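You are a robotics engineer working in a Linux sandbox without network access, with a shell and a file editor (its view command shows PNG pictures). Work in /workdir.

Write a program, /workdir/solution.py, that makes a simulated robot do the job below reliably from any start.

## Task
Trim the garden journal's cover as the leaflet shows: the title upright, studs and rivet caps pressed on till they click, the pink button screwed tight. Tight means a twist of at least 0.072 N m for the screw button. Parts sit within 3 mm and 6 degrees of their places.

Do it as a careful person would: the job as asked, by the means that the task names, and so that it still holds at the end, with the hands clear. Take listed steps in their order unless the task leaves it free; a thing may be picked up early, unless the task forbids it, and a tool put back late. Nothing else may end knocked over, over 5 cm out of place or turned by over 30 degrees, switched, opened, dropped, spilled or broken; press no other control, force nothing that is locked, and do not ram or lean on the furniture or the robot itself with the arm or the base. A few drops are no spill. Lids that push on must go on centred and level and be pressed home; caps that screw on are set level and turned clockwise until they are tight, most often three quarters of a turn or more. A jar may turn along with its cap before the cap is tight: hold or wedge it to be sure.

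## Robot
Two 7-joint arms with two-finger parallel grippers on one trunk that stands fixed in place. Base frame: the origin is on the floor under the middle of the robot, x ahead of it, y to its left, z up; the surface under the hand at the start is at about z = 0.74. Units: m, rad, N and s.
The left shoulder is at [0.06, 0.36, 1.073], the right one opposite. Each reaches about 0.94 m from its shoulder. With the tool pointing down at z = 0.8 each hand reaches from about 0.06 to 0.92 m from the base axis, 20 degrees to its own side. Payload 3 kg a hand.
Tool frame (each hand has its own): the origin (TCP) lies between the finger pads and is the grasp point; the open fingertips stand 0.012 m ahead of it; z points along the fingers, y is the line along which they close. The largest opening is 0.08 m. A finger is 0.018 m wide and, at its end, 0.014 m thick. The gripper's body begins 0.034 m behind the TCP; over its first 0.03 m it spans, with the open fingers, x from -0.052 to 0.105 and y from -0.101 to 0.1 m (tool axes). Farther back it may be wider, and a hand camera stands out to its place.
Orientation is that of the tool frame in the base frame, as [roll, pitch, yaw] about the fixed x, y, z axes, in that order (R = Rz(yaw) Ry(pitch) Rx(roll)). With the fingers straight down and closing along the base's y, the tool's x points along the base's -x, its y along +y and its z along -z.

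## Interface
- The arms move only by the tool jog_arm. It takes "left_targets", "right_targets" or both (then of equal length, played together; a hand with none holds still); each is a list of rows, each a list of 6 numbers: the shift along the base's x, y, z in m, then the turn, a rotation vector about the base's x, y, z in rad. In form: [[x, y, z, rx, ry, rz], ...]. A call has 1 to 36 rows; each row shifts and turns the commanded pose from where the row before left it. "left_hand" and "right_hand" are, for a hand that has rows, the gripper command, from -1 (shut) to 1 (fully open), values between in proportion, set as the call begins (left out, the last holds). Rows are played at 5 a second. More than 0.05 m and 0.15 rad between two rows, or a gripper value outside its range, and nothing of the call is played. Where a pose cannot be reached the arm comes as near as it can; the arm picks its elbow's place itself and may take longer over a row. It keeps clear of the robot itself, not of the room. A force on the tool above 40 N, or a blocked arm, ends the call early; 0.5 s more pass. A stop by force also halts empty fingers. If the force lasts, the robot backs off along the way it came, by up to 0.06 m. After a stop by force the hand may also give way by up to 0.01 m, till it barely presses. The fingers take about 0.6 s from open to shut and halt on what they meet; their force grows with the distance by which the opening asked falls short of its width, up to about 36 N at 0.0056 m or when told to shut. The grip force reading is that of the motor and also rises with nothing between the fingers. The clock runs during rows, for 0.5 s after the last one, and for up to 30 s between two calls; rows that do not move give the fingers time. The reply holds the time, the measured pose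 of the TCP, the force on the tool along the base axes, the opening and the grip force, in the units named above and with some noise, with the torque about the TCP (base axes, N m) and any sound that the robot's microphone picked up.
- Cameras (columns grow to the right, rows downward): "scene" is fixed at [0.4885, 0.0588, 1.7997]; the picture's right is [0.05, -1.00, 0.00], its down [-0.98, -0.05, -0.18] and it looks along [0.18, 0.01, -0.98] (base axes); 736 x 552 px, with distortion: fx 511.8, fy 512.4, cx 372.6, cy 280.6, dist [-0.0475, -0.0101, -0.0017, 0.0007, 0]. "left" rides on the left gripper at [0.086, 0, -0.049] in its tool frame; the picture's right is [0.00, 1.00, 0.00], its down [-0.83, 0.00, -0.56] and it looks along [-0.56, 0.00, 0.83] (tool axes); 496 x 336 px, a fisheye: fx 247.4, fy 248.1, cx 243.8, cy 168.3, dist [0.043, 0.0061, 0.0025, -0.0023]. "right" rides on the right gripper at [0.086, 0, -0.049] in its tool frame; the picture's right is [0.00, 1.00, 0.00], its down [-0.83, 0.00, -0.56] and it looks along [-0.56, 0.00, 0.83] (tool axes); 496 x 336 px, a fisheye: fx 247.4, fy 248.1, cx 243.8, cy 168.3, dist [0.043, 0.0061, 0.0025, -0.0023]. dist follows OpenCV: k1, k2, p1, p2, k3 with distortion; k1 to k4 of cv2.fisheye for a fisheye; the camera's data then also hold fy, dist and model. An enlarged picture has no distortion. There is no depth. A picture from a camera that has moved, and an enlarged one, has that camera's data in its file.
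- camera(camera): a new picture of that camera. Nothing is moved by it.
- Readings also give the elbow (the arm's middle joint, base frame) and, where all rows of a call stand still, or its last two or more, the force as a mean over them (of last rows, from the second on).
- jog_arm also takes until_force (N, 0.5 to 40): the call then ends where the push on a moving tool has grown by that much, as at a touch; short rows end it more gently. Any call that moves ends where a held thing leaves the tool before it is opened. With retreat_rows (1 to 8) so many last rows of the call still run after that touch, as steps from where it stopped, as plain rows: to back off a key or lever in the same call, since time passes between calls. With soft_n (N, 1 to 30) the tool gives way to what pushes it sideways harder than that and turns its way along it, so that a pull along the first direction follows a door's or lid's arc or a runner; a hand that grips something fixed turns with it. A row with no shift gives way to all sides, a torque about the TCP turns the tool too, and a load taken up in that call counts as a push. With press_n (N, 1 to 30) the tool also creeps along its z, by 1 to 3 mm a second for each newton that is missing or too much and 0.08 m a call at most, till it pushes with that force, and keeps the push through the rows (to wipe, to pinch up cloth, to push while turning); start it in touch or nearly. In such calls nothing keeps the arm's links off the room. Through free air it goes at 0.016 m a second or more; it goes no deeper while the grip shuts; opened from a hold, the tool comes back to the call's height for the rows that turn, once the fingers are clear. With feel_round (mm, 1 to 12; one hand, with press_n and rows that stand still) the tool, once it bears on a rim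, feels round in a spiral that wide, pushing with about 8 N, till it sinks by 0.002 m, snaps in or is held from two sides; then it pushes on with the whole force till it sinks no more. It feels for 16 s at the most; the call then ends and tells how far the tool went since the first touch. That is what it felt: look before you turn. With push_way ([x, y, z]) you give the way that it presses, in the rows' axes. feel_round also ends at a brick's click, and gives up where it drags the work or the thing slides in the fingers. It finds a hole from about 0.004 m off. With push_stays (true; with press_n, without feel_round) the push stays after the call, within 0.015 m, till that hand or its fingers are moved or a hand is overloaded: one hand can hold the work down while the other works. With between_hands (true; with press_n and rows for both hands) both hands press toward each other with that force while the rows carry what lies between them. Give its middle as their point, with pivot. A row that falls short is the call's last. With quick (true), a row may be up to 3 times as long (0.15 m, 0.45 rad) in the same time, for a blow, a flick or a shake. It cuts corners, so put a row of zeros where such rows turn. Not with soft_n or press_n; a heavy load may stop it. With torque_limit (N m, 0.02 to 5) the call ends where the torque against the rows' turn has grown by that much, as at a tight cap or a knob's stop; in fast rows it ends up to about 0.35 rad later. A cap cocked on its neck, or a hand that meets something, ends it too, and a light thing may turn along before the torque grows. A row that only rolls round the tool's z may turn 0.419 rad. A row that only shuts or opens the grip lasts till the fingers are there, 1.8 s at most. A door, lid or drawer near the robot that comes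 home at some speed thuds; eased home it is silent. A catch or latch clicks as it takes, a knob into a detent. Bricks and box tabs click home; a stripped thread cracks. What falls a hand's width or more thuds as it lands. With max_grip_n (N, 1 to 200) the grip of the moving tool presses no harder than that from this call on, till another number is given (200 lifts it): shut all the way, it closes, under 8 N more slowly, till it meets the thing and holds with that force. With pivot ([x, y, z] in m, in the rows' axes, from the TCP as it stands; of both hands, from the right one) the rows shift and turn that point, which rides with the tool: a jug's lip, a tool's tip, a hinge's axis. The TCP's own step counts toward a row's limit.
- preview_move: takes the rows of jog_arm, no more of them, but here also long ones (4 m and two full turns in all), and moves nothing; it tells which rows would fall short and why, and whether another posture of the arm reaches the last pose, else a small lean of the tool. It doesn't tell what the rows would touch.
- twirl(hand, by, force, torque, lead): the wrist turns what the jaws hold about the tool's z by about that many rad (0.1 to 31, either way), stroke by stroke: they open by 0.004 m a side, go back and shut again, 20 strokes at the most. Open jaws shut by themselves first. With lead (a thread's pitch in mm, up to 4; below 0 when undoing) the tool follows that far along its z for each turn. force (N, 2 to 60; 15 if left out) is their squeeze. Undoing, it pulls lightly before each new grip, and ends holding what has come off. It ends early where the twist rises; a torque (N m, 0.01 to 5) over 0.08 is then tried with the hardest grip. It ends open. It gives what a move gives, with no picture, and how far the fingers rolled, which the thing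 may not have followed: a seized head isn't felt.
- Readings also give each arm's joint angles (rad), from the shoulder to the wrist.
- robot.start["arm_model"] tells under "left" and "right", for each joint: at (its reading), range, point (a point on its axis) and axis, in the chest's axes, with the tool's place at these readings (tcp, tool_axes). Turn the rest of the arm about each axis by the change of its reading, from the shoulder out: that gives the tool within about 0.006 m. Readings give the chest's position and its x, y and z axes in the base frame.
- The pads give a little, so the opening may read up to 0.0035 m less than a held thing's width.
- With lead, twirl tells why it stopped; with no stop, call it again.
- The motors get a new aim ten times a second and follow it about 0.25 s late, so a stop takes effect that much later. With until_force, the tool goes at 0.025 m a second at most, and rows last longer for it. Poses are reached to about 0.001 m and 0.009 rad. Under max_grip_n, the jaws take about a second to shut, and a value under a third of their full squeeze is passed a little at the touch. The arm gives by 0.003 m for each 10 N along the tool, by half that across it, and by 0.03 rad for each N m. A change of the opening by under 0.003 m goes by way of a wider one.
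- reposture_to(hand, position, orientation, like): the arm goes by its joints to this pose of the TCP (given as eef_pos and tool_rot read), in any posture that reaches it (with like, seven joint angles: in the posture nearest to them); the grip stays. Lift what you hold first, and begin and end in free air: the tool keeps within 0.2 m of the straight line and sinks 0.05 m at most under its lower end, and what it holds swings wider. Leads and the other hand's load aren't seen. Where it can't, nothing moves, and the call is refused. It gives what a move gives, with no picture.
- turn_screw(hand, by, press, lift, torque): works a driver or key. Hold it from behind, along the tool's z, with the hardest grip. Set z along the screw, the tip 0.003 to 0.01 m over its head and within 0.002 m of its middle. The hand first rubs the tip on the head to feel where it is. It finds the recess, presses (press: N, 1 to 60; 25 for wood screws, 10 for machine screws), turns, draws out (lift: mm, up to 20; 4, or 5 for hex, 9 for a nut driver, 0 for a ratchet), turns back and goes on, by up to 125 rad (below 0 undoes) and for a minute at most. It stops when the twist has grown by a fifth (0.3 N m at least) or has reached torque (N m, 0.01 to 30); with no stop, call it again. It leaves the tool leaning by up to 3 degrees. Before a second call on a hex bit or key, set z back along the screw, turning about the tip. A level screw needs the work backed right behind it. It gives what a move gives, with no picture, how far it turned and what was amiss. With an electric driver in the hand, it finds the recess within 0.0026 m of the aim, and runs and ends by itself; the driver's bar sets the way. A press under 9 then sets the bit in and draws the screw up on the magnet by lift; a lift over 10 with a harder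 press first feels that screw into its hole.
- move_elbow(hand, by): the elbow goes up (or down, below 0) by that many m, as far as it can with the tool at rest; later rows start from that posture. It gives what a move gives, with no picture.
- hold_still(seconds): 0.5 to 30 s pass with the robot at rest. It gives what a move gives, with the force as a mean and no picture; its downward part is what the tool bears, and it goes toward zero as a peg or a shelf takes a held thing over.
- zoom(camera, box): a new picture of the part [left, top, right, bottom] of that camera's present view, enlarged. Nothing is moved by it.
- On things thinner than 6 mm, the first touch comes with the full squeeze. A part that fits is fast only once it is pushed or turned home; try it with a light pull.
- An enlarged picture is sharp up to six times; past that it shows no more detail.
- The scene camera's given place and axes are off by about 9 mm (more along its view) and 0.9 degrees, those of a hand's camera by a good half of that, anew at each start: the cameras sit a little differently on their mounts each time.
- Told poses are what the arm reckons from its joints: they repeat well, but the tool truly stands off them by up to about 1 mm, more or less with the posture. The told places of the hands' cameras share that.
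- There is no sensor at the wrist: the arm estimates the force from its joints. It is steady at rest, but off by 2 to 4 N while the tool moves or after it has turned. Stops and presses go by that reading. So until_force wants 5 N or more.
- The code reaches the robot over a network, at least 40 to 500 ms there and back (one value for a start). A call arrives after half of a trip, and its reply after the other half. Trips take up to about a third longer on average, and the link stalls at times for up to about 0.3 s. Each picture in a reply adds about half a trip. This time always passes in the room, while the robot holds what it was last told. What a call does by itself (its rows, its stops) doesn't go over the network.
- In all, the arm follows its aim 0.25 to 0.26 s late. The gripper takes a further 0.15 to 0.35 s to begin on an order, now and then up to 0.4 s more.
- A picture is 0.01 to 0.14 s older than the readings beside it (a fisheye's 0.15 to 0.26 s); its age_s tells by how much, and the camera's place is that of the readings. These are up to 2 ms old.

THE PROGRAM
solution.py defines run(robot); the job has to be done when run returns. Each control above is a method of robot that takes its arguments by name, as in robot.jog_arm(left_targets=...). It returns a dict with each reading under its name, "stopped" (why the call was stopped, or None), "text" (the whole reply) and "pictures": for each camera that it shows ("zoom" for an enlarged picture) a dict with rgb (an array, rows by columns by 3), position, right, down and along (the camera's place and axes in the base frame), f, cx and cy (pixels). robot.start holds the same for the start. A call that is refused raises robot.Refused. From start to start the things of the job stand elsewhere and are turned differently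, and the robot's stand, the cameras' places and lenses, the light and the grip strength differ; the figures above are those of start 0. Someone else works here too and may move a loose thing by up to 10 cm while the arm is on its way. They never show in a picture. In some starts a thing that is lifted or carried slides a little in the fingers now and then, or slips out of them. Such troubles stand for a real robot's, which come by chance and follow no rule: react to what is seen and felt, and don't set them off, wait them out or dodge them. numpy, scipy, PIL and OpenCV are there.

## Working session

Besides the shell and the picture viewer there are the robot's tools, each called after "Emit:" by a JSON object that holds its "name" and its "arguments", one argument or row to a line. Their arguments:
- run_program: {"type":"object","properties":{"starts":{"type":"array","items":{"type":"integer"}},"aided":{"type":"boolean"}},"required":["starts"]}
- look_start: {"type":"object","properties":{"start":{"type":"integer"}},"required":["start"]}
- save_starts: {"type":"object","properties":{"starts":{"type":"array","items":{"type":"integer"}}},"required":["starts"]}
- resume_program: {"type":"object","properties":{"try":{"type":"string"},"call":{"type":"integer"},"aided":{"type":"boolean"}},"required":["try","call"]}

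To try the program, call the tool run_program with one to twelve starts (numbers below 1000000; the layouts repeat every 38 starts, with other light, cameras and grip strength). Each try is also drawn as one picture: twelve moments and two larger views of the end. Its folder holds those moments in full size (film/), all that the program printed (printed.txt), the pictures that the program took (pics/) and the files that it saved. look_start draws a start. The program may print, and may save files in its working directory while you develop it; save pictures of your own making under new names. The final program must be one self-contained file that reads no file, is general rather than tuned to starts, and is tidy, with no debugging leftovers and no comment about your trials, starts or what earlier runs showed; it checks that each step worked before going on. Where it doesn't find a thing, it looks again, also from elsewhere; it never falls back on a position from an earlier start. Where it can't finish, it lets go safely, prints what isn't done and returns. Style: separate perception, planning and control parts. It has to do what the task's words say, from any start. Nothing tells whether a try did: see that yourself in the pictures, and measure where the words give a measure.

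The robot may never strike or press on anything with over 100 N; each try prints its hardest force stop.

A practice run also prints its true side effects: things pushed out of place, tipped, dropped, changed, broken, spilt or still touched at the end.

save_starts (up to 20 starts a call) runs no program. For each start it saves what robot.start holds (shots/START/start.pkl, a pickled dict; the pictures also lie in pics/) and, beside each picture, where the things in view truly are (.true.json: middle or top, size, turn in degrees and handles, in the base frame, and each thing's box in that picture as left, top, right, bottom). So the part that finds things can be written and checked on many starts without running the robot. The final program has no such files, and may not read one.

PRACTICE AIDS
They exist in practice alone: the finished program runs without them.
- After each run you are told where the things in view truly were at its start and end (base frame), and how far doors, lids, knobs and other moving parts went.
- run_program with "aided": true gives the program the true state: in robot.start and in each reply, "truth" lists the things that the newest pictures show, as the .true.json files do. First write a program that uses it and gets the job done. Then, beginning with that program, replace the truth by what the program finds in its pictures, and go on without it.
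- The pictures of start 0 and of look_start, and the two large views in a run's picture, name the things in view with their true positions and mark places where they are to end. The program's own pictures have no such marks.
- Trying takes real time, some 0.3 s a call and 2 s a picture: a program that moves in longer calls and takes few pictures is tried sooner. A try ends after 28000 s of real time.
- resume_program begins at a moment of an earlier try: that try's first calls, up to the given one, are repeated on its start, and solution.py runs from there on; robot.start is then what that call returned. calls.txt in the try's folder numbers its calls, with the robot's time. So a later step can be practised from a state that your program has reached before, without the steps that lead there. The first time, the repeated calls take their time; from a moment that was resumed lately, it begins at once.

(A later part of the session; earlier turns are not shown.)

```bash
cd /workdir; cat src/10_model.py src/20_view.py
```

```text
"""Trim the garden journal's cover as its leaflet shows.

The order is the leaflet's: title card, label frame, key charm, three rivet caps, lace rosette,
copper bezel, screw button, four corner studs. Everything is measured with the two hand cameras,
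which are first calibrated on the robot's own fingers and on the journal's posts.

Sections: shapes, perception, planning, control, the job.
"""
from dataclasses import dataclass, field, replace
from functools import cached_property, lru_cache, partial
from itertools import islice, product

import cv2
import numpy as np
from scipy import ndimage
from scipy.optimize import least_squares
from scipy.spatial.transform import Rotation

# ======================================================================================
# Shapes: frames, and the dimensions of the parts, the journal and the gripper
# ======================================================================================

MM = 1e-3
DEG = np.pi / 180
UP = np.array([0.0, 0.0, 1.0])


def turn(vector):
    """The rotation matrix of a rotation vector."""
    return Rotation.from_rotvec(vector).as_matrix()


def turn_between(first, second):
    """The rotation vector, in the outer frame, that takes one orientation to another."""
    return Rotation.from_matrix(second @ first.T).as_rotvec()


def wrap(angle, period=2 * np.pi):
    return (angle + period / 2) % period - period / 2


def unit(vectors):
    return vectors / np.maximum(np.linalg.norm(vectors, axis=-1, keepdims=True), 1e-12)


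def flat_distance(a, b):
    return float(np.hypot(a[0] - b[0], a[1] - b[1]))


@dataclass(frozen=True, eq=False)
class Pose:
    """A frame: its origin and its axes (columns) in an outer frame."""
    at: np.ndarray
    axes: np.ndarray

    @staticmethod
    def level(at, yaw=0.0):
        return Pose(np.array(at, float), turn(yaw * UP) if yaw else np.eye(3))

    def __matmul__(self, inner):
        return Pose(self.outward(inner.at), self.axes @ inner.axes)

    def inverse(self):
        return Pose(-self.at @ self.axes, self.axes.T)

    def outward(self, points):
        return np.asarray(points) @ self.axes.T + self.at

    def inward(self, points):
        return (np.asarray(points) - self.at) @ self.axes

    def moved(self, shift, rotation=None):
        """Shifted, and turned about its own origin, both along the outer axes."""
        return Pose(self.at + shift, self.axes if rotation is None else turn(rotation) @ self.axes)

    @property
    def yaw(self):
        return float(np.arctan2(self.axes[1, 0], self.axes[0, 0]))

    @property
    def tilt(self):
        return float(np.arccos(np.clip(self.axes[2, 2], -1, 1)))


def circle(radius, x=0.0, y=0.0, corners=36):
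    angles = np.linspace(0, 2 * np.pi, corners, endpoint=False)
    return np.c_[x + radius * np.cos(angles), y + radius * np.sin(angles)]


def rectangle(length, width):
    return np.array([[1, -1], [1, 1], [-1, 1], [-1, -1]]) * [length / 2, width / 2]


def lifted(points, z):
    return np.c_[points, np.broadcast_to(z, len(points))]


def walk_round(corners, count, lengths=None):
    """Evenly spaced points on a closed polygon, and the direction of the side at each."""
    sides = np.roll(corners, -1, axis=0) - corners
    if lengths is None:
        lengths = np.linalg.norm(sides, axis=1)
    ends = np.cumsum(lengths)
    along = (np.arange(count) + 0.5) / count * ends[-1]
    side = np.searchsorted(ends, along)
    share = 1 - (ends[side] - along) / lengths[side]
    return corners[side] + share[:, None] * sides[side], unit(sides[side])


def box_corners(xs, ys, zs):
    return np.array([(x, y, z) for x in xs for y in ys for z in zs], float)


class Knob:
    """A convex solid of revolution, given as (radius, height) pairs in mm from the foot up."""

    def __init__(self, profile):
        self.corners = np.concatenate([lifted(circle(r, corners=48), z) for r, z in profile]) * MM
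        self.radius, self.height = np.max(profile, axis=0) * MM
        self.loops = [circle(self.radius)]
        self.face_height = self.height / 2
        self.flank = max(z for r, z in profile if r * MM == self.radius) * MM

    def edges(self, eye):
        """Points and directions of the silhouette, seen from `eye` in the shape's frame."""
        rays = self.corners - eye
        ahead = unit(rays.mean(axis=0))
        across = unit(np.cross(ahead, np.eye(3)[np.abs(ahead).argmin()]))
        seen = rays @ np.c_[across, np.cross(ahead, across)] / (rays @ ahead)[:, None]
        hull = cv2.convexHull((1000 * seen).astype(np.float32), returnPoints=False).ravel()
        lengths = np.linalg.norm(np.roll(seen[hull], -1, axis=0) - seen[hull], axis=1)
        return walk_round(self.corners[hull], 90, lengths)


class Plate:
    """A flat part, given in mm by its outline, its cut-outs (all anticlockwise) and its thickness."""

    def __init__(self, outline, cutouts, thickness):
        self.loops = [np.array(outline) * MM] + [loop[::-1] * MM for loop in cutouts]
        counts = [np.clip(cv2.arcLength(loop.astype(np.float32), True) / (1.8 * MM), 8, 150) for loop in self.loops]
        samples = [walk_round(loop, int(count)) for loop, count in zip(self.loops, counts)]
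        self.rim = np.concatenate([points for points, _ in samples])
        self.directions = lifted(np.concatenate([ways for _, ways in samples]), 0)
        self.outer = np.arange(len(self.rim)) < len(samples[0][0])
        self.height = self.face_height = self.flank = thickness * MM
        self.radius = float(np.linalg.norm(self.rim, axis=1).max())
        self.corners = np.concatenate([lifted(self.loops[0], z) for z in (0, self.height)])

    def edges(self, eye):
        """The edges of the face that is turned to `eye`, and those of the other face that show."""
        near, far = (self.height, 0.0) if eye[2] > self.height / 2 else (0.0, self.height)
        outwards = self.directions[:, [1, 0]] * [1, -1]
        shows = self.outer & (np.sum(outwards * (eye[:2] - self.rim), axis=1) > 0.15 * np.linalg.norm(eye))
        return (np.concatenate([lifted(self.rim, near), lifted(self.rim[shows], far)]),
                np.concatenate([self.directions, self.directions[shows]]))


def key_outline():
    bow = [(10.4 * np.cos(a), 10.4 * np.sin(a)) for a in np.linspace(14 * DEG, 346 * DEG, 32)]
    side = [(46, 2.3), (46, 9), (50, 9), (50, 2.3), (53, 2.3), (53, 9), (57, 9), (57, 2.3), (61.8, 2.3)]
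    return bow + [(x, -y) for x, y in side] + side[::-1]


def rosette_outline():
    angles = np.linspace(0, 2 * np.pi, 96, endpoint=False)
    return circle(23.5 + 3.5 * np.abs(np.cos(6 * angles)), corners=96)


@dataclass(frozen=True, eq=False)
class Kind:
    """A kind of thing. Its frame lies in its underside, where it is gripped, with x along its length."""
    name: str
    shape: object
    width: float              # between the fingers
    colour: tuple             # as View.colour gives it
    symmetry: float = 0.0     # the turn that leaves it the same; 0 for any turn
    pegs: tuple = ()          # those that carry it on its holder: their place along x and radius, in mm

    @property
    def is_knob(self):
        return isinstance(self.shape, Knob)

    @property
    def middle(self):
        return UP * self.shape.height / 2

    @property
    def centre(self):
        """Halfway between its ends."""
        return (self.shape.corners.min(axis=0) + self.shape.corners.max(axis=0)) / 2

    @property
    def waist(self):
        """The middle of the upright flank, where the fingers grip."""
        return UP * self.shape.flank / 2


HOLE = 2.6
LABEL_HOLES = [circle(HOLE, x) for x in (-35, 35)]
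LABEL_PEGS = ((-35, 5), (35, 5))
LACE_HOLES = [circle(1.75, *at) for at in circle(21.2, corners=12)]
WOOD = (-0.05, 0.36, 0.66)
PAPER = (0.4, 0.18, 0.27)
CARD = Kind("title card", Plate(rectangle(84.2, 28.1), LABEL_HOLES, 2.8),
            28 * MM, (0.45, 0.21, 0.39), 360 * DEG, LABEL_PEGS)
FRAME = Kind("label frame", Plate(rectangle(88, 31.8), LABEL_HOLES + [rectangle(54, 19.8)], 3.7),
             32 * MM, (-0.25, 0.41, 1.08), 180 * DEG, LABEL_PEGS)
KEY = Kind("key charm", Plate(key_outline(), [circle(HOLE)], 5),
           21 * MM, (0.25, 0.19, 0.31), 360 * DEG, ((0, 5), (52, 7)))
ROSETTE = Kind("lace rosette", Plate(rosette_outline(), [circle(HOLE)] + LACE_HOLES, 4),
               54 * MM, (0.4, 0.25, 0.5), 30 * DEG, ((0, 9),))
BEZEL = Kind("copper bezel", Plate(circle(16.6), [circle(HOLE)], 5.9), 34 * MM, (-0.4, 0.7, 0.95), pegs=((0, 8),))
CAP = Kind("rivet cap", Knob([(6, 0), (6, 7.8), (5.2, 9.3), (3.3, 10.5), (0, 11)]), 12 * MM, (-1.35, 0.23, 0.31))
STUD = Kind("corner stud", Knob([(10.1, 0), (10.1, 8), (8.8, 10.1), (5.6, 11.4), (0, 12)]),
            20.5 * MM, (-0.3, 0.38, 1.06))
BUTTON = Kind("screw button", Knob([(10.9, 0), (11.9, 1), (11.9, 10.4), (10.4, 13), (6.5, 15.1), (0, 16)]),
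              24 * MM, (0.2, 0.58, 0.33))
BOARD = Kind("peg board", Plate(rectangle(205, 160), [], 8), 160 * MM, WOOD, 180 * DEG)
REST = Kind("charm rest", Plate(rectangle(90, 36), [], 8), 36 * MM, WOOD, 180 * DEG)
HOLDERS = (BOARD, REST)
PLATES = (CARD, FRAME, KEY, ROSETTE, BEZEL)
SNAP_ONS = (CAP, STUD)
KNOBS = (*SNAP_ONS, BUTTON)
PEG_SHOULDER = 17 * MM                           # the holders carry their plates this high

# The journal's frame lies at the foot of the screw post, x toward its head and y toward its spine.
POSTS = {  # x, y, radius and height in mm
    "screw": (0, 0, 2, 17.5),
    "label, spine side": (59.3, 35, 2, 12.5),
    "label, open side": (59.3, -35, 2, 12.5),
    "key": (-53, 24, 2, 10),
    "upper key guide": (-48.3, -6, 1.5, 7),
    "lower key guide": (-57.7, -6, 1.5, 7),
    "head, spine side": (94.4, 54, 2, 4),
    "head, open side": (94.4, -54, 2, 4),
    "foot, spine side": (-74, 54, 2, 4),
    "foot, open side": (-74, -54, 2, 4),
}
COVER_HEIGHT = 42 * MM                           # above the table
COVER_MIDDLE = np.array([10.2, 4, 0]) * MM
COVER_SIZE = np.array([208, 152]) * MM
TABLE_GUESS = 0.74

FINGERTIP = 12 * MM                              # ahead of the TCP
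FULL_OPENING = 80 * MM


def post_foot(name):
    return np.array([*POSTS[name][:2], 0]) * MM


def post_shape(name):
    radius, height = POSTS[name][2:]
    return Knob([(radius, 0), (radius, height - 1.5), (0.6 * radius, height)])


POST_SHAPES = {name: post_shape(name) for name in POSTS}


@dataclass(frozen=True, eq=False)
class Place:
    """Where a part belongs on the cover."""
    kind: Kind
    posts: tuple
    seat: float = 0.0         # the height of the part's underside above the cover

    @property
    def name(self):
        return f"{self.kind.name} ({' and '.join(self.posts)})"

    @property
    def pose(self):
        """In the journal's frame: the title reads upright and the key points away from the spine."""
        return Pose.level(np.mean([post_foot(name) for name in self.posts], axis=0) + self.seat * UP, -90 * DEG)

    @property
    def rise(self):
        """How far the post stands above the seat."""
        return POST_SHAPES[self.posts[0]].height - self.seat

    @property
    def play(self):
        """How far above its seat the part may lie before it is made fast."""
        return 6 * MM if self.kind.is_knob else 2 * MM


LABEL_POSTS = ("label, spine side", "label, open side")
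CORNER_POSTS = ("head, spine side", "head, open side", "foot, spine side", "foot, open side")
STAGES = (  # in the leaflet's order; within a stage the order is free
    [Place(CARD, LABEL_POSTS)],
    [Place(FRAME, LABEL_POSTS, 3 * MM)],
    [Place(KEY, ("key",))],
    [Place(CAP, (name,), 7 * MM) for name in LABEL_POSTS] + [Place(CAP, ("key",), 5 * MM)],
    [Place(ROSETTE, ("screw",))],
    [Place(BEZEL, ("screw",), 4 * MM)],
    [Place(BUTTON, ("screw",), 10 * MM)],
    [Place(STUD, (name,)) for name in CORNER_POSTS],
)


def finger_pieces(opening):
    """Convex pieces of both fingers, as corners in the tool frame."""
    pad = box_corners((-9, 9), (-1, 14.5), (-5.3, 12))
    shank = np.r_[box_corners((-9, 9), (8, 16), (-5,)), box_corners((-10.5, 10.5), (18, 26), (-22,))]
    root = box_corners((-10.5, 10.5), (10, 26), (-22, -36))
    return [(piece * MM + [0, opening / 2, 0]) * [1, side, 1] for piece in (pad, shank, root) for side in (1, -1)]


# ======================================================================================
# Perception
# ======================================================================================

def sample(image, pixels):
    """The image's values at sub-pixel places; 0 outside it."""
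    places = np.nan_to_num(pixels).reshape(-1, 2).astype(np.float32)
    padded = np.concatenate([places, np.zeros((-len(places) % 512 or 512, 2), np.float32)])
    values = cv2.remap(image, padded.reshape(-1, 512, 2), None, cv2.INTER_LINEAR)
    return values.reshape(len(padded), -1)[:len(places)].reshape(pixels.shape[:-1] + image.shape[2:])


def blur(image, sigma):
    return cv2.GaussianBlur(image, (0, 0), sigma)


def largest_patch(mask):
    labels, count = ndimage.label(mask)
    return labels == 1 + np.bincount(labels.ravel())[1:].argmax() if count else mask


def tones_of(rgb):
    """Logarithmic lightness, red against green, and yellow against blue."""
    red, green, blue = np.moveaxis(np.log(rgb.astype(np.float32) + 8), -1, 0)
    return np.stack([(red + green + blue) / 3, red - green, (red + green) / 2 - blue], axis=-1)


class Camera:
    """A hand's camera: its lens, its place on the tool and how the table looks to it."""

    def __init__(self, picture, tool):
        self.lens = picture
        axes = Rotation.from_matrix(np.c_[picture["right"], picture["down"], picture["along"]]).as_matrix()
        self.given_mount = self.mount = tool.inverse() @ Pose(np.array(picture["position"]), axes)
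        self.table_tones = np.zeros(3, np.float32)

    def box_round(self, point, half):
        """The square of the fisheye picture round a point of the tool frame, for an enlargement."""
        ray = self.mount.inward(point)
        angle = np.arctan2(np.hypot(*ray[:2]), ray[2])
        bent = angle * (1 + sum(k * angle ** (2 * i + 2) for i, k in enumerate(self.lens["dist"])))
        middle = unit(ray[:2]) * bent * [self.lens["f"], self.lens["fy"]] + [self.lens["cx"], self.lens["cy"]]
        size = np.array(self.lens["rgb"].shape[1::-1])
        half = min(int(half * self.lens["f"]), size.min() // 2)
        middle = np.clip(middle, half, size - half).astype(int)
        return [int(v) for v in (*(middle - half), *(middle + half))]


class View:
    """An enlarged picture of a hand's camera, with the tool's pose and opening at that time."""

    def __init__(self, picture, camera, tool, opening, screens=()):
        self.rgb = picture["rgb"]
        self.focal = picture["f"]
        self.centre = np.array([picture["cx"], picture["cy"]])
        self.camera, self.tool, self.opening, self.screens = camera, tool, opening, screens
        self._clear, self._slopes = {}, {}

    @property
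    def pose(self):
        return self.tool @ self.camera.mount

    def project(self, points, pose=None):
        local = (pose or self.pose).inward(points)
        return local[..., :2] / np.maximum(local[..., 2:], 5 * MM) * self.focal + self.centre

    def on_plane(self, pixels, z):
        """Where the rays of these pixels meet the level plane at height z."""
        pose = self.pose
        rays = lifted((np.atleast_2d(pixels) - self.centre) / self.focal, 1) @ pose.axes.T
        return pose.at + rays * (z - pose.at[2]) / np.minimum(rays[:, 2:], -1e-3)

    def scale_at(self, point):
        """Pixels per metre at a point."""
        return self.focal / max(self.pose.inward(point)[2], 0.02)

    @cached_property
    def tones(self):
        return tones_of(self.rgb)

    @property
    def colour(self):
        """The tones relative to the table's, which takes out the camera's colour cast."""
        return blur(self.tones, 0.8) - self.camera.table_tones

    @property
    def clear(self):
        """1 where the picture shows the room, 0 where the hand or a screen (a solid in the tool frame) is in the way."""
        if self.camera.mount not in self._clear:
            hidden = np.zeros(self.rgb.shape[:2], np.uint8)
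            body = box_corners((-28, 28), (-102, 102), (-33, -60)) * MM
            for piece in [*finger_pieces(self.opening), body, *self.screens]:
                corners = self.project(piece, self.camera.mount)
                cv2.fillConvexPoly(hidden, cv2.convexHull(np.round(corners).astype(np.int32)), 1)
            hidden[[0, -1]] = hidden[:, [0, -1]] = 1
            margin = 2 * int(1.5 + self.focal / 250) + 1
            self._clear = {self.camera.mount: 1 - cv2.dilate(hidden, np.ones((margin, margin))).astype(np.float32)}
        return self._clear[self.camera.mount]

    def shows(self, points):
        return sample(self.clear, self.project(points)) > 0.99

    def slopes(self, sigma):
        """How the tones change to the right and downward, scaled to the height of a step."""
        sigma = round(sigma, 1)
        if sigma not in self._slopes:
            smooth = blur(self.tones * np.float32([0.7, 1.6, 1.2]), sigma) * np.float32(2.5 * np.hypot(sigma, 1.0))
            self._slopes = {sigma: [cv2.Sobel(smooth, cv2.CV_32F, dx, 1 - dx, scale=1 / 8) for dx in (1, 0)]}
        return self._slopes[sigma]

    def trace(self, points, directions, pose=None):
        """The pixels of points on edges, and the edges' normals in the picture."""
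        pixels = self.project(points, pose)
        along = unit(self.project(points + 0.1 * MM * directions, pose) - pixels)
        return pixels, along[..., ::-1] * [1, -1]


def edge_strength(slopes, pixels, normals):
    """The step in tone across an edge, less any step along it."""
    right, down = (sample(slope, pixels) for slope in slopes)
    nx, ny = normals[..., :1].astype(np.float32), normals[..., 1:].astype(np.float32)
    across = np.linalg.norm(right * nx + down * ny, axis=-1)
    return np.maximum(across - np.linalg.norm(down * nx - right * ny, axis=-1), 0)


def nearest_edges(slopes, pixels, normals, reach):
    """For each pixel, how far along its normal the likeliest edge lies, and that edge's strength."""
    offsets = np.linspace(-reach, reach, 2 * int(min(2 * reach, 20)) + 1)
    strength = edge_strength(slopes, pixels[:, None] + offsets[:, None] * normals[:, None], normals[:, None])
    before, here, after = strength[:, :-2], strength[:, 1:-1], strength[:, 2:]
    peaks = np.where((here > before) & (here >= after), here, 0)
    best = np.argmax(np.sqrt(peaks) * np.exp(-(offsets[1:-1] / reach) ** 2), axis=1)
    before, here, after, peak = (v[np.arange(len(best)), best] for v in (before, here, after, peaks))
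    fraction = np.clip(0.5 * (after - before) / np.maximum(2 * here - before - after, 1e-6), -0.5, 0.5)
    return offsets[best + 1] + fraction * (offsets[1] - offsets[0]), peak


# ---------------------------------------------------------------- fitting a shape's edges

FAINT_EDGE = 0.05


@dataclass
class Fit:
    pose: Pose
    support: float      # the share of the edges in view that lie on an edge of the picture
    in_view: float      # the share of the edges that are in view


def world_edges(view, shape, pose):
    points, directions = shape.edges(pose.inward(view.pose.at))
    return pose.outward(points), directions @ pose.axes.T


def edge_scores(view, shape, poses, shifts, blur_by):
    """How well each pose, moved by each shift, lays the shape's edges on those of the picture."""
    slopes = view.slopes(max(0.8, blur_by * view.scale_at(poses[0].at + shifts.mean(axis=0))))
    scores = []
    for pose in poses:
        points, directions = world_edges(view, shape, pose.moved(shifts.mean(axis=0)))
        some = slice(None, None, max(1, len(points) // 60))
        _, normals = view.trace(points[some], directions[some])
        pixels = view.project(points[some] + (shifts - shifts.mean(axis=0))[:, None])
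        strength, clear = edge_strength(slopes, pixels, normals), sample(view.clear, pixels)
        scores.append(np.sum(clear * strength / (strength + 0.15), axis=1)
                      / np.maximum(clear.sum(axis=1), 0.25 * clear.shape[1]))
    return np.array(scores)


def grid(reach, step, first=(1, 0, 0), second=(0, 1, 0)):
    """Shifts on a square grid in the plane of two directions."""
    ticks = np.arange(-round(reach / step), round(reach / step) + 1) * step
    return np.array([a * np.array(first) + b * np.array(second) for a in ticks for b in ticks])


def best_start(view, shape, poses, shifts, blur_by):
    scores = edge_scores(view, shape, poses, shifts, blur_by)
    which, shift = np.unravel_index(scores.argmax(), scores.shape)
    return poses[which].moved(shifts[shift])


def fit_edges(views, shape, start, freedom, reach=1.5 * MM, expected=None, axes=np.eye(3)):
    """Refine a shape's pose on the edges of one or more views.

    `freedom` holds the standard deviations of three shifts and three turns along `axes`,
    from the `expected` pose (the start, unless it is given).
    """
    pose, expected = start, expected or start
    stiffness = 1 / np.maximum(freedom, 1e-6) ** 2
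    nudges = np.kron(np.diag([0.1 * MM, 0.002]), axes.T)
    for window, rounds in ((reach, 3), (max(reach / 2.5, 0.5 * MM), 3), (0.4 * MM, 2)):
        scales = [view.scale_at(pose.at) for view in views]
        slopes = [view.slopes(max(0.8, 0.25 * window * scale)) for view, scale in zip(views, scales)]
        for _ in range(rounds):
            drift = np.r_[(pose.at - expected.at) @ axes, turn_between(expected.axes, pose.axes) @ axes]
            normal, pull = np.diag(stiffness), -stiffness * drift
            on_edge, shown = [], []
            for view, scale, slope in zip(views, scales, slopes):
                points, directions = world_edges(view, shape, pose)
                pixels, normals = view.trace(points, directions)
                span = max(2.0, window * scale)
                gaps, strength = nearest_edges(slope, pixels, normals, span)
                clear = sample(view.clear, pixels) > 0.99
                found = clear & (sample(view.clear, pixels + gaps[:, None] * normals) > 0.5) & (strength > FAINT_EDGE)
                weights = found * strength / (strength + 0.15) / ((0.35 * span) ** 2 + gaps ** 2) / 4
                local = pose.inward(points)
                rates = np.stack([np.sum((view.project(pose.moved(n[:3], n[3:]).outward(local)) - pixels) * normals,
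                                         axis=1) / np.linalg.norm(n) for n in nudges], axis=1)
                normal = normal + rates.T @ (weights[:, None] * rates)
                pull = pull + rates.T @ (weights * gaps)
                on_edge.extend(found & (np.abs(gaps) < max(1.0, 0.25 * MM * scale)))
                shown.extend(clear)
            step = np.linalg.solve(normal, pull)
            pose = pose.moved(axes @ step[:3], axes @ step[3:])
    return Fit(pose, sum(on_edge) / max(sum(shown), 8), float(np.mean(shown)))
```

```bash
cd /workdir; cat src/22_journal.py src/24_scene.py
```

```text
# ---------------------------------------------------------------- the journal and the calibration

def finger_seams(opening):
    """Points and directions (tool frame) on the sharp borders of the dark finger pads."""
    lines = [((9, 9.41, -4.5), (9, 9.41, 7)), ((8, 8.37, -5.2), (-8, 8.37, -5.2)),
             ((-9, 1, -5.14), (-9, 7, -5.29)), ((8, 1, 10.43), (8, 8, 10.6))]
    points = np.concatenate([np.linspace(a, b, 10) for a, b in lines]) * MM + [0, opening / 2, 0]
    directions = np.repeat([unit(np.subtract(b, a)) for a, b in lines], 10, axis=0)
    return np.r_[points, points * [1, -1, 1]], np.r_[directions, directions * [1, -1, 1]]


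def mount_on_fingers(view):
    """Find the fingers in a view. Returns a function: how far (px) a camera mount puts them off."""
    points, directions = finger_seams(view.opening)
    given = view.camera.given_mount
    _, normals = view.trace(points, directions, given)
    shifts = np.concatenate([grid(15 * MM, 1 * MM, given.axes[:, 0], given.axes[:, 1]) + depth * unit(given.at)
                             for depth in np.arange(-18, 19, 2) * MM])
    strength = edge_strength(view.slopes(3.0), view.project(points[::2] + shifts[:, None], given), normals[::2])
    mount = given.moved(-shifts[np.mean(strength / (strength + 0.3), axis=1).argmax()])
    for sigma, reach in ((2.0, 8), (1.0, 4), (1.0, 3)):
        pixels, normals = view.trace(points, directions, mount)
        gaps, strength = nearest_edges(view.slopes(sigma), pixels, normals, reach)

        def misfit(trial, seen=pixels + gaps[:, None] * normals, normals=normals, found=strength > FAINT_EDGE):
            return np.sum((view.project(points, trial) - seen) * normals, axis=1)[found]

        step = least_squares(lambda x: np.r_[misfit(mount.moved(x[:3], x[3:])), x[3:] / (0.5 * DEG)],
                             np.zeros(6), loss="soft_l1", x_scale=MM).x
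        mount = mount.moved(step[:3], step[3:])
    return misfit if np.sum(np.abs(misfit(mount)) < 1.5) > 0.6 * len(points) else None


def green_mask(view):
    colour = view.colour
    return (colour[..., 2] > 0.3) & (colour[..., 1] < 0.05) & (view.clear > 0)


def brass_marks(view, journal):
    """The middles and areas of the small brass-coloured patches on the cover."""
    scale = view.scale_at(journal.at)
    brass = blur(0.75 * view.tones[..., 1] + 0.5 * view.tones[..., 2], max(0.6, 0.15 * MM * scale))
    green = green_mask(view)
    if green.sum() < 500:
        return np.zeros((0, 2)), np.zeros(0)
    brass -= np.median(brass[green])
    patches = ndimage.binary_fill_holes(brass > 0.22) & ~ndimage.binary_opening(green & (brass < 0.15), iterations=3)
    inner = ndimage.binary_erosion(patches)
    weights = np.where(inner, 1, np.clip((brass - 0.1) / 0.3, 1e-6, 1))
    labels = ndimage.grey_dilation(ndimage.label(patches)[0], size=3)
    numbers = np.unique(labels[labels > 0])
    middles = np.array(ndimage.center_of_mass(weights, labels, numbers)).reshape(-1, 2)[:, ::-1]
    return middles, np.array(ndimage.sum(weights, labels, numbers))


def post_image(view, journal, name):
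    """The middle and the area of a bare post's silhouette."""
    corners = view.project(journal.outward(POST_SHAPES[name].corners + post_foot(name)))
    moments = cv2.moments(cv2.convexHull(corners.astype(np.float32)))
    area = max(moments["m00"], 1e-6)
    return np.array([moments["m10"], moments["m01"]]) / area, area


def post_middle(name):
    return post_foot(name) + UP * POST_SHAPES[name].height / 2


def match_posts(view, journal, names, reach):
    """The pixels at which the named bare posts' middles are seen, if within `reach` of their places."""
    marks, areas = brass_marks(view, journal)
    scale = view.scale_at(journal.at)
    offers = {}
    for name in names:
        middle, area = post_image(view, journal, name)
        alike = (areas > 0.6 * area) & (areas < 1.9 * area) & (np.linalg.norm(marks - middle, axis=1) < reach * scale)
        if alike.any() and view.shows(journal.outward(POST_SHAPES[name].corners[::6] + post_foot(name))).all():
            offers[name] = marks[alike] - middle
    best = {}
    for common in [offset for offsets in offers.values() for offset in offsets]:
        nearest = {name: offsets[np.linalg.norm(offsets - common, axis=1).argmin()] for name, offsets in offers.items()}
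        agreeing = {name: offset for name, offset in nearest.items()
                    if np.linalg.norm(offset - common) < 0.3 * reach * scale}
        if len(agreeing) > len(best):
            best = agreeing
    return {name: view.project(journal.outward(post_middle(name))) + offset for name, offset in best.items()}


def post_misfit(view, journal, seen, camera_pose=None):
    places = journal.outward(np.reshape([post_middle(name) for name in seen], (-1, 3)))
    return (view.project(places, camera_pose) - np.reshape(list(seen.values()), (-1, 2))).ravel()


def find_journal(views, table):
    """The journal's rough pose, from the view that shows most of its green cover and red spine."""
    best, least_error = None, 30 * MM
    for view in views:
        cover = largest_patch(ndimage.binary_opening(green_mask(view), iterations=2))
        if not cover.any():
            continue
        places = view.on_plane(np.argwhere(cover)[:, ::-1], table + COVER_HEIGHT)
        middle, size, angle = cv2.minAreaRect(places[:, :2].astype(np.float32))
        error = abs(max(size) - COVER_SIZE[0]) + abs(min(size) - (COVER_SIZE[1] - 10 * MM))
        if error < least_error:
            yaw = (angle + (0 if size[0] > size[1] else 90)) * DEG
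            both = [Pose.level([*middle, table + COVER_HEIGHT], yaw + half) for half in (0, np.pi)]
            spine = box_corners(range(-80, 81, 20), (74, 76, 78), (0,)) * MM
            redness = [np.median(sample(view.colour, view.project(pose.outward(spine)))[:, 1]) for pose in both]
            best, least_error = both[int(np.argmax(redness))] @ Pose.level([-COVER_MIDDLE[0], MM, 0]), error
    return best


def refine_journal(view, journal, names, reach, freedom):
    """Move the journal's pose onto the posts in one view; `freedom` is for x, y, z and yaw."""
    seen = match_posts(view, journal, names, reach)
    noise = max(0.3, 0.08 * MM * view.scale_at(journal.at))

    def residuals(x):
        return np.r_[post_misfit(view, journal.moved(x[:3], x[3] * UP), seen) / noise, x / freedom]

    x = least_squares(residuals, np.zeros(4), loss="soft_l1", f_scale=2, x_scale=MM).x
    return journal.moved(x[:3], x[3] * UP), list(seen)


def calibrate(finger_view, journal_views, journal):
    """Set the camera's true mount and return the journal's pose as this arm reckons it, or None."""
    camera = finger_view.camera
    finger_misfit = mount_on_fingers(finger_view)
    if finger_misfit is None:
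        return None
    given = camera.given_mount
    camera.mount = given.moved(least_squares(lambda x: finger_misfit(given.moved(x)), np.zeros(3), x_scale=MM).x)
    middle = Pose.level([COVER_MIDDLE[0], -MM, 0])
    guesses = [journal, journal @ middle @ Pose.level(np.zeros(3), np.pi) @ middle.inverse()]
    loose = np.array([10 * MM, 10 * MM, 5 * MM, 3 * DEG])
    journal, _ = max((refine_journal(view, guess, POSTS, 15 * MM, loose) for guess in guesses for view in journal_views),
                     key=lambda result: len(result[1]))
    seen = [match_posts(view, journal, POSTS, 7 * MM) for view in journal_views]
    if sum(len(posts) >= 6 for posts in seen) < 2:
        return None

    def post_residuals(x):
        mount, placed = given.moved(x[:3], x[3:6]), journal.moved(x[6:9], x[9] * UP)
        return np.concatenate([post_misfit(view, placed, posts, view.tool.moved(slack) @ mount)
                               for view, posts, slack in zip(journal_views, seen, x[10:].reshape(-1, 3))])

    def residuals(x):
        return np.r_[finger_misfit(given.moved(x[:3], x[3:6])) / 1.5, post_residuals(x) / 0.25,
                     x[3:6] / DEG, x[10:] / (0.3 * MM)]

    x = least_squares(residuals, np.zeros(10 + 3 * len(seen)), loss="soft_l1", x_scale=MM).x
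    if np.median(np.abs(post_residuals(x))) > 0.5:
        return None
    camera.mount = given.moved(x[:3], x[3:6])
    return journal.moved(x[6:9], x[9] * UP)


# ---------------------------------------------------------------- what is known of the table

WORK_AREA = np.array([[0.32, -0.62], [1.02, 0.66]])
LEAFLET_WIDTH = 0.42
LEAFLET_LEAN = 27 * DEG


@dataclass(frozen=True, eq=False)
class Thing:
    """A loose part or a holder."""
    kind: Kind
    pose: Pose
    score: float = 1.0

    @property
    def middle(self):
        return self.pose.outward(self.kind.middle)

    @cached_property
    def corners(self):
        return self.pose.outward(self.kind.shape.corners)

    @property
    def centre(self):
        return self.pose.outward(self.kind.centre)


def nearest(things, point, within):
    """The thing nearest to a point, if there is one within a distance."""
    near = [thing for thing in things if flat_distance(thing.middle, point) < within]
    return min(near, key=lambda thing: flat_distance(thing.middle, point), default=None)


class Relief:
    """The height of whatever stands on the table, on a grid."""
    CELL = 2 * MM
    CORNER = np.array([0.1, -0.85])
    SIZE = np.array([560, 850])

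    def __init__(self, table):
        self.heights = np.full(self.SIZE[::-1], table, np.float32)

    def add(self, corners):
        """Raise the relief under a solid to that solid's top."""
        hull = cv2.convexHull(np.round(16 * (corners[:, :2] - self.CORNER) / self.CELL).astype(np.int32))
        solid = cv2.fillConvexPoly(np.zeros_like(self.heights), hull, float(corners[:, 2].max()), shift=4)
        np.maximum(self.heights, solid, out=self.heights)

    @cached_property
    def near(self):
        """With a margin for the fingers."""
        return cv2.dilate(self.heights, cv2.getStructuringElement(cv2.MORPH_ELLIPSE, (3, 3)))

    @cached_property
    def wide(self):
        """With a margin for the rest of the hand."""
        return cv2.dilate(self.heights, np.ones((5, 5)))

    def room_over(self, level):
        """For each cell, how far it is to the nearest thing that stands above a level."""
        return cv2.distanceTransform((self.heights < level + MM).astype(np.uint8), cv2.DIST_L2, 5) * self.CELL

    def under(self, points, heights=None):
        cells = np.clip(np.round((points[..., :2] - self.CORNER) / self.CELL), 0, self.SIZE - 1).astype(int)
        return (self.heights if heights is None else heights)[cells[..., 1], cells[..., 0]]

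    def hides(self, point, eye):
        """Whether something blocks the line of sight from an eye to a point."""
        ray = np.linspace(point, eye, 100)
        return np.any(self.under(ray) > np.maximum(ray[:, 2], self.under(point)) + 2 * MM)


@dataclass
class Scene:
    journal: Pose
    fixtures: list = field(default_factory=list)    # the leaflet and the holders' pegs, as solids
    things: list = field(default_factory=list)
    fitted: list = field(default_factory=list)      # the places that hold their parts
    tried: list = field(default_factory=list)       # tool poses of failed grips and of drags

    @property
    def table(self):
        return self.journal.at[2] - COVER_HEIGHT

    @property
    def bare_posts(self):
        taken = {name for place in self.fitted for name in place.posts}
        return [name for name in POSTS if name not in taken and not ("key" in taken and "key" in name)]

    def all_of(self, *kinds):
        return [thing for thing in self.things if thing.kind in kinds]

    def lacks(self, kind):
        """Whether fewer loose parts of a kind are known than are still needed."""
        needed = [place for stage in STAGES for place in stage if place.kind is kind and place not in self.fitted]
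        return len(self.all_of(kind)) < len(needed)

    def is_on(self, part, place, play):
        """Whether a part lies level and rightly turned on a place's posts, at most `play` above its seat."""
        error = (self.journal @ place.pose).inverse() @ part.pose
        return (np.hypot(*error.at[:2]) < 2.5 * MM and -3 * MM < error.at[2] < play
                and error.tilt * part.kind.shape.radius < 3 * MM
                and abs(wrap(error.yaw, part.kind.symmetry or 1e-6)) < 4.5 * DEG)

    def forget(self, thing):
        """Drop whatever sighting there is of a thing."""
        same_within = 0.8 * thing.kind.width if thing.kind in SNAP_ONS else np.inf
        self.things = [other for other in self.things
                       if other.kind is not thing.kind or flat_distance(other.middle, thing.middle) > same_within]

    def note(self, thing):
        self.forget(thing)
        self.things.append(thing)

    def note_pegs(self, plate):
        """Add the pegs that a plate hides while it lies on its holder."""
        for x, radius in plate.kind.pegs:
            shoulder, pin = lifted(circle(radius, x), 0), lifted(circle(1.5, x), 5)
            self.fixtures += [plate.pose.outward(shoulder * MM), plate.pose.outward(pin * MM)]

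    def relief(self, things=None, pick=None, place=None):
        """The relief with the given things or all, less the part to be picked and the posts to be used."""
        relief = Relief(self.table)
        book_and_cradle = [(COVER_SIZE / MM + 1, 0), ((229, 173), -14), ((278, 26), -32)]
        for size, top in book_and_cradle:
            relief.add(self.journal.outward(lifted(rectangle(*size), top) * MM + COVER_MIDDLE))
        for name in set(POSTS) - set(place.posts if place else ()):
            relief.add(self.journal.outward(POST_SHAPES[name].corners + post_foot(name)))
        for done in self.fitted:
            if not (place and done.posts == place.posts and done.kind.width < place.kind.width):
                relief.add((self.journal @ done.pose).outward(done.kind.shape.corners))
        for solid in self.fixtures:
            relief.add(solid)
        for thing in self.things if things is None else things:
            if thing is not pick:
                relief.add(thing.corners)
        return relief

    def sightings(self, view, kind, height, slack=0.0):
        """The loose things of a kind that a view shows at a height above the table, give or take `slack`."""
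        relief = self.relief([holder for holder in self.all_of(*HOLDERS) if holder.kind is not kind])
        taken = [(self.journal @ place.pose).at for place in self.fitted if place.kind.is_knob and kind.is_knob]
        return [thing for thing in spot(view, kind, self.table + height, slack, relief)
                if all(flat_distance(thing.middle, at) > 0.7 * kind.width for at in taken)]

    def scan(self, views, kinds, heights=None):
        """Note the things that the views show, at their usual height above the table or else near these."""
        for kind in kinds:
            found = [thing for height in heights or [PEG_SHOULDER if kind in PLATES else 0] for view in views
                     for thing in self.sightings(view, kind, height, 4 * MM if heights else 0)]
            for thing in sorted(found, key=lambda thing: thing.score):
                self.note(thing)

    def hunches(self, views, kind, near):
        """Guesses at where a part lies near a point, in whatever attitude: spots with its colour in all views."""
        ground, known = self.relief(self.all_of(*HOLDERS)), self.relief()
        spots = level_grid(near[:2] - 0.14, near[:2] + 0.14, 0, 3 * MM).reshape(-1, 3)
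        spots[:, 2] = ground.under(spots)
        spots = spots[(known.under(spots, known.wide - ground.wide) == 0) & (spots[:, 2] < self.journal.at[2] + 0.015)]
        spots = np.concatenate([spots + share * kind.shape.radius * UP for share in (0.1, 0.4, 0.7, 1)])
        weights = np.prod([sample(blur(tint(view, kind) ** 2, 0.2 * kind.width * view.scale_at(near)),
                                  view.project(spots)) for view in views], axis=0)
        for _ in range(5):
            best = spots[weights.argmax()]
            weights[np.linalg.norm((spots - best)[:, :2], axis=1) < 30 * MM] = 0
            yield Thing(kind, Pose.level(best - kind.centre))


# ---------------------------------------------------------------- finding things

def likeness(view, colour, spread=(0.6, 0.11, 0.2)):
    """For each pixel, from 0 to 1, how like the given colour it is."""
    off = (view.colour - np.float32(colour)) / np.float32(spread)
    return np.exp(-0.5 * np.einsum("ijk,ijk->ij", off, off)) * view.clear


def tint(view, kind):
    """A lenient likeness, for a part that may be lit from any side."""
    return likeness(view, kind.colour, (1.3, 0.18, 0.35))


def bare_table(view):
    return likeness(view, (0, 0, 0), (1.5, 0.09, 0.12))


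def level_grid(low, high, z, cell):
    """Points of a level plane, in rows along x."""
    xs, ys = np.meshgrid(*(np.arange(a, max(b, a + cell), cell) for a, b in zip(low, high)))
    return np.dstack([xs, ys, np.full(xs.shape, z)])


def find_leaflet(views, table):
    """The standing leaflet, found by its foot, as a flight of steps that covers its slope."""
    cell = 2 * MM
    places = level_grid((0.72, -0.5), (1.1, 0.7), table, cell)
    paper = np.any([sample(likeness(view, PAPER, (0.5, 0.06, 0.08)), view.project(places)) > 0.5 for view in views], 0)
    bare = np.any([sample(bare_table(view), view.project(places)) > 0.6 for view in views], 0)
    sheet = largest_patch(ndimage.binary_opening(ndimage.binary_closing(paper & ~bare, iterations=4), iterations=12))
    foot = places[np.arange(len(sheet)), sheet.argmax(axis=1)][sheet.any(axis=1)]
    if len(foot) * cell < LEAFLET_WIDTH / 3:
        return []
    lines = [Pose.level(point, yaw * DEG) for point in foot[::5] for yaw in np.arange(-20, 20, 0.25)]
    offsets = np.array([line.inward(foot)[:, 0] for line in lines])
    line = lines[np.sum(np.exp(-(offsets / cell) ** 2) - (offsets < -3 * cell), axis=1).argmax()]
    local = line.inward(foot)
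    low, high = np.percentile(local[local[:, 0] < 30 * MM, 1], [0, 100])
    ends = (min(low, high - LEAFLET_WIDTH) - cell, max(high, low + LEAFLET_WIDTH) + cell)
    return [line.outward(box_corners(((top - 5 * MM) * np.tan(LEAFLET_LEAN), 0.2), ends, (top,)))
            for top in np.arange(4, 271, 4) * MM]


def stencil(shape, yaw, cell):
    """A filter that takes the mean over a shape's face, less the mean over a band round it."""
    half, fine = int(shape.radius / cell) + 4, 4
    image = np.zeros((fine * (2 * half + 1),) * 2, np.float32)
    loops = [loop @ turn(yaw * UP)[:2, :2].T / cell + half + 0.5 for loop in shape.loops]
    cv2.fillPoly(image, [np.round(fine * loop - 0.5).astype(np.int32) for loop in loops], 1)
    inside = cv2.resize(image, None, fx=1 / fine, fy=1 / fine, interpolation=cv2.INTER_AREA)
    band = cv2.dilate(inside, cv2.getStructuringElement(cv2.MORPH_ELLIPSE, (7, 7))) - cv2.dilate(inside, None)
    return inside / inside.sum() - band / band.sum()


def spot(view, kind, level, slack, relief):
    """The things of a kind that a view shows with their undersides at `level`, where the relief bears that out."""
    shape = kind.shape
    cell = max(1.5 * MM, kind.width / 20)
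    bearing = np.abs(relief.heights - level) < 11 * MM
    ground = relief.CORNER + relief.CELL * np.argwhere(bearing)[:, ::-1]
    if not len(ground):
        return []
    border = view.on_plane(np.array([[0, 0], [0, 1], [1, 0], [1, 1]]) * view.rgb.shape[1::-1], level)[:, :2]
    low = np.max([area.min(axis=0) for area in (WORK_AREA, ground, border)], axis=0)
    high = np.min([area.max(axis=0) for area in (WORK_AREA, ground, border)], axis=0)
    if np.any(high <= low):
        return []
    margin = shape.radius + 4 * cell
    places = level_grid(low - margin, high + margin, level + shape.face_height, cell)
    chart = sample(blur(likeness(view, kind.colour), 0.4 * cell * view.scale_at(places.mean(axis=(0, 1)))),
                   view.project(places))
    turns = max(1, round(kind.symmetry * shape.radius / (4 * cell)))
    yaws = np.arange(turns) * kind.symmetry / turns
    contrasts = np.dstack([cv2.filter2D(chart, -1, stencil(shape, yaw, cell), borderType=cv2.BORDER_CONSTANT)
                           for yaw in yaws])
    contrast = contrasts.max(axis=-1) * np.all((places[..., :2] >= low) & (places[..., :2] <= high), axis=-1)
    peaks = np.argwhere((contrast == ndimage.maximum_filter(contrast, int(kind.width / cell))) & (contrast > 0.25))
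    peaks = [peak for peak in map(tuple, peaks)
             if relief.under(places[peak], bearing) and not relief.hides(places[peak], view.pose.at)]
    found = []
    for peak in sorted(peaks, key=lambda peak: -contrast[peak])[:8 if kind.is_knob else 3]:
        guesses = [Pose.level([*places[peak][:2], level], yaws[contrasts[peak].argmax()] + share * kind.symmetry / turns)
                   for share in (np.linspace(-1, 1, 9) if kind.symmetry else [0])]
        start = best_start(view, shape, guesses, grid(2 * cell, cell / 2), cell / 3)
        tilt = slack / shape.radius
        fit = fit_edges([view], shape, start, [cell + slack, cell + slack, slack, tilt, tilt, 3 * DEG], cell + slack / 2)
        if fit.in_view > 0.6 and fit.support > (0.7 if kind.is_knob else 0.55):
            face = view.on_plane(view.project(fit.pose.outward(shape.face_height * UP)), level + shape.face_height)
            found.append(Thing(kind, Pose.level([*face[0, :2], level], fit.pose.yaw), contrast[peak] * fit.support))
    return found


# ---------------------------------------------------------------- measuring a part closely

def title_ink(view, pose):
    """How much ink a card has along the baseline of its title, and at the height of the tall letters."""
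    strips = [box_corners(np.arange(-14, 14, 0.2), side * np.arange(2.6, 4.3, 0.4), (3,)) * MM for side in (-1, 1)]
    lightness = [sample(view.tones, view.project(pose.outward(strip)))[:, 0] for strip in strips]
    return [np.percentile(strip, 75) - strip.mean() for strip in lightness]


def about_middle(kind, pose, rotation):
    """A part's pose, turned about its middle by a rotation vector of the outer frame."""
    middle = Pose.level(kind.middle)
    return (pose @ middle).moved(0, rotation) @ middle.inverse()


def hole_shows(view, pose):
    """Whether a knob turns its underside, with the dark hole, to the camera."""
    hole, face = (sample(view.tones, view.project(pose.outward(lifted(circle(radius * MM), 0))))[:, 0]
                  for radius in (1, 4.3))
    return unit(pose.inward(view.pose.at))[2] < -0.3 and np.percentile(face, 20) - np.median(hole) > 0.3


def attitudes(kind, pose):
    """The poses that a part seen from afar may really have."""
    if kind.is_knob:
        upright = Pose.level(pose.outward(kind.middle) - kind.middle)
        tipped = [circle(tilt * DEG, corners=ways) for tilt, ways in ((0, 1), (40, 6), (88, 12), (135, 6), (165, 6))]
        return [about_middle(kind, upright, rotation) for rotation in lifted(np.concatenate(tipped), 0)]
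    if kind is KEY:
        return [pose, pose @ Pose.level([53 * MM, 0, 0], np.pi)]
    return [pose]


def locate(views, thing, tilt):
    """The pose of a plate that lies near where it was seen, with about a tilt: a random search that narrows down."""
    kind, shape, rng = thing.kind, thing.kind.shape, np.random.default_rng(0)
    some = np.linspace(0, len(shape.rim) - 1, 60).astype(int)
    rim, ways = lifted(shape.rim[some], shape.height) - kind.centre, shape.directions[some]
    levers = np.sqrt(rim.var(axis=0).sum() - rim.var(axis=0))
    charts = [tint(view, kind) for view in views]
    at = rng.normal(thing.centre, 10 * MM, (6000, 3))
    axes = turn(rng.normal(0, tilt, at.shape) * (1 - UP)) @ turn(rng.uniform(-np.pi, np.pi, at.shape) * UP)
    for step in np.geomspace(4 * MM, 0.4 * MM, 14):
        points, directions, inward = (local @ axes.swapaxes(1, 2) for local in (rim, ways, np.cross(UP, ways)))
        points, scores = points + at[:, None], 0
        for view, chart in zip(views, charts):
            sigma = max(0.8, 0.6 * step * view.scale_at(thing.centre))
            strength = edge_strength(view.slopes(sigma), *view.trace(points, directions))
            inside, outside = sample(blur(chart, sigma), view.project([points + by * MM * inward for by in (1.5, -1.5)]))
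            scores += np.mean(strength / (strength + 0.15) * (inside - 0.3 * outside), axis=1)
        best = np.repeat(np.argsort(-scores)[:100], 15)
        sizes = step * np.tile(np.linspace(0, 1, 15), 100)[:, None]
        at = at[best] + sizes * rng.normal(size=(len(best), 3))
        axes = axes[best] @ turn(sizes * rng.normal(size=(len(best), 3)) / levers)
    return Pose(at[0] - axes[0] @ kind.centre, axes[0])


def with_title_upright(views, pose):
    """A card's pose, turned end for end or turned over as its title shows."""
    baseline, top = title_ink(max(views, key=lambda view: unit(pose.inward(view.pose.at))[2]), pose)
    if max(baseline, top) < 0.08:
        return about_middle(CARD, pose, np.pi * pose.axes[:, 1])
    return about_middle(CARD, pose, np.pi * pose.axes[:, 2]) if top > baseline else pose


def measure(views, thing):
    """Fit a part on close views. Its height and tilt are measured only if they show it from different sides."""
    kind = thing.kind
    sights = unit(np.array([thing.middle - view.pose.at for view in views]))
    all_round = np.min(sights @ sights.T) < np.cos(12 * DEG)
    slack = 3 * MM if all_round else 0.2 * MM
    freedom = [3 * MM + slack, 3 * MM + slack, slack, *[slack / kind.shape.radius / 2] * 2, 5 * DEG]
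    fits = []
    for guess in attitudes(kind, thing.pose):
        guess = best_start(views[0], kind.shape, [guess], grid(3 * MM, 0.5 * MM), 0.4 * MM)
        sight = unit(guess.at - views[0].pose.at)
        guess = best_start(views[-1], kind.shape, [guess], np.linspace(-3, 3, 25)[:, None] * slack * sight, 0.4 * MM)
        fits.append(fit_edges(views, kind.shape, guess, freedom))
    for tilt in (8, 25, 45):
        if all_round and not kind.is_knob and max(fit.support for fit in fits) < 0.7:
            fits.append(fit_edges(views, kind.shape, locate(views, thing, tilt * DEG), [slack] * 3 + [10 * DEG] * 3))

    def rating(fit):
        if kind.is_knob:
            return fit.support - 0.2 * min(fit.pose.tilt, 1) + 0.3 * any(hole_shows(view, fit.pose) for view in views)
        return fit.support - 0.4 * np.sin(fit.pose.tilt) ** 2 + 0.03 * (fit is fits[0])

    best = max(fits, key=rating)
    if best.support < 0.5 or best.in_view < 0.4:
        return None
    pose = best.pose
    if not kind.is_knob and pose.tilt > 90 * DEG:
        pose = about_middle(kind, pose, np.pi * pose.axes[:, 0])
    return Thing(kind, with_title_upright(views, pose) if kind is CARD else pose, best.support)


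def measure_in_hand(view, kind, held):
    """A held part's pose in the tool frame, or None. It may have slid down, turned or dipped since `held`."""
    expected = view.tool @ held
    closing = view.tool.axes[:, 1]
    across = unit(np.cross(closing, UP))
    spins = np.arange(-15, 16, 3) * DEG if kind in (KEY, ROSETTE) else [0]
    dips = [0] if kind.is_knob else np.arange(-15, 16, 3) * DEG
    squared = held.axes[1, 2] * np.cross(closing, expected.axes[:, 2])      # the pads may have set it square
    guesses = [about_middle(kind, expected, spin * expected.axes[:, 2] + dip * closing + roll * squared)
               for spin, dip, roll in product(spins, dips, (0, 0.5, 1) if abs(held.axes[1, 2]) > 2 * DEG else [0])]
    shifts = np.array([down * -UP + aside * across for down, aside in product(np.arange(-1.5, 7, 0.5), range(-3, 4))])
    start = best_start(view, kind.shape, guesses, shifts * MM, 0.4 * MM)
    loose = 1 if kind.is_knob else 4
    freedom = [0.4 * MM * loose, 0.2 * MM, 2 * MM, DEG + abs(held.axes[1, 2]), 2 * DEG * loose, 8 * DEG]
    fit = fit_edges([view], kind.shape, start, freedom, MM, expected, np.c_[across, np.cross(UP, across), UP])
    return view.tool.inverse() @ fit.pose if fit.support > 0.45 else None
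```

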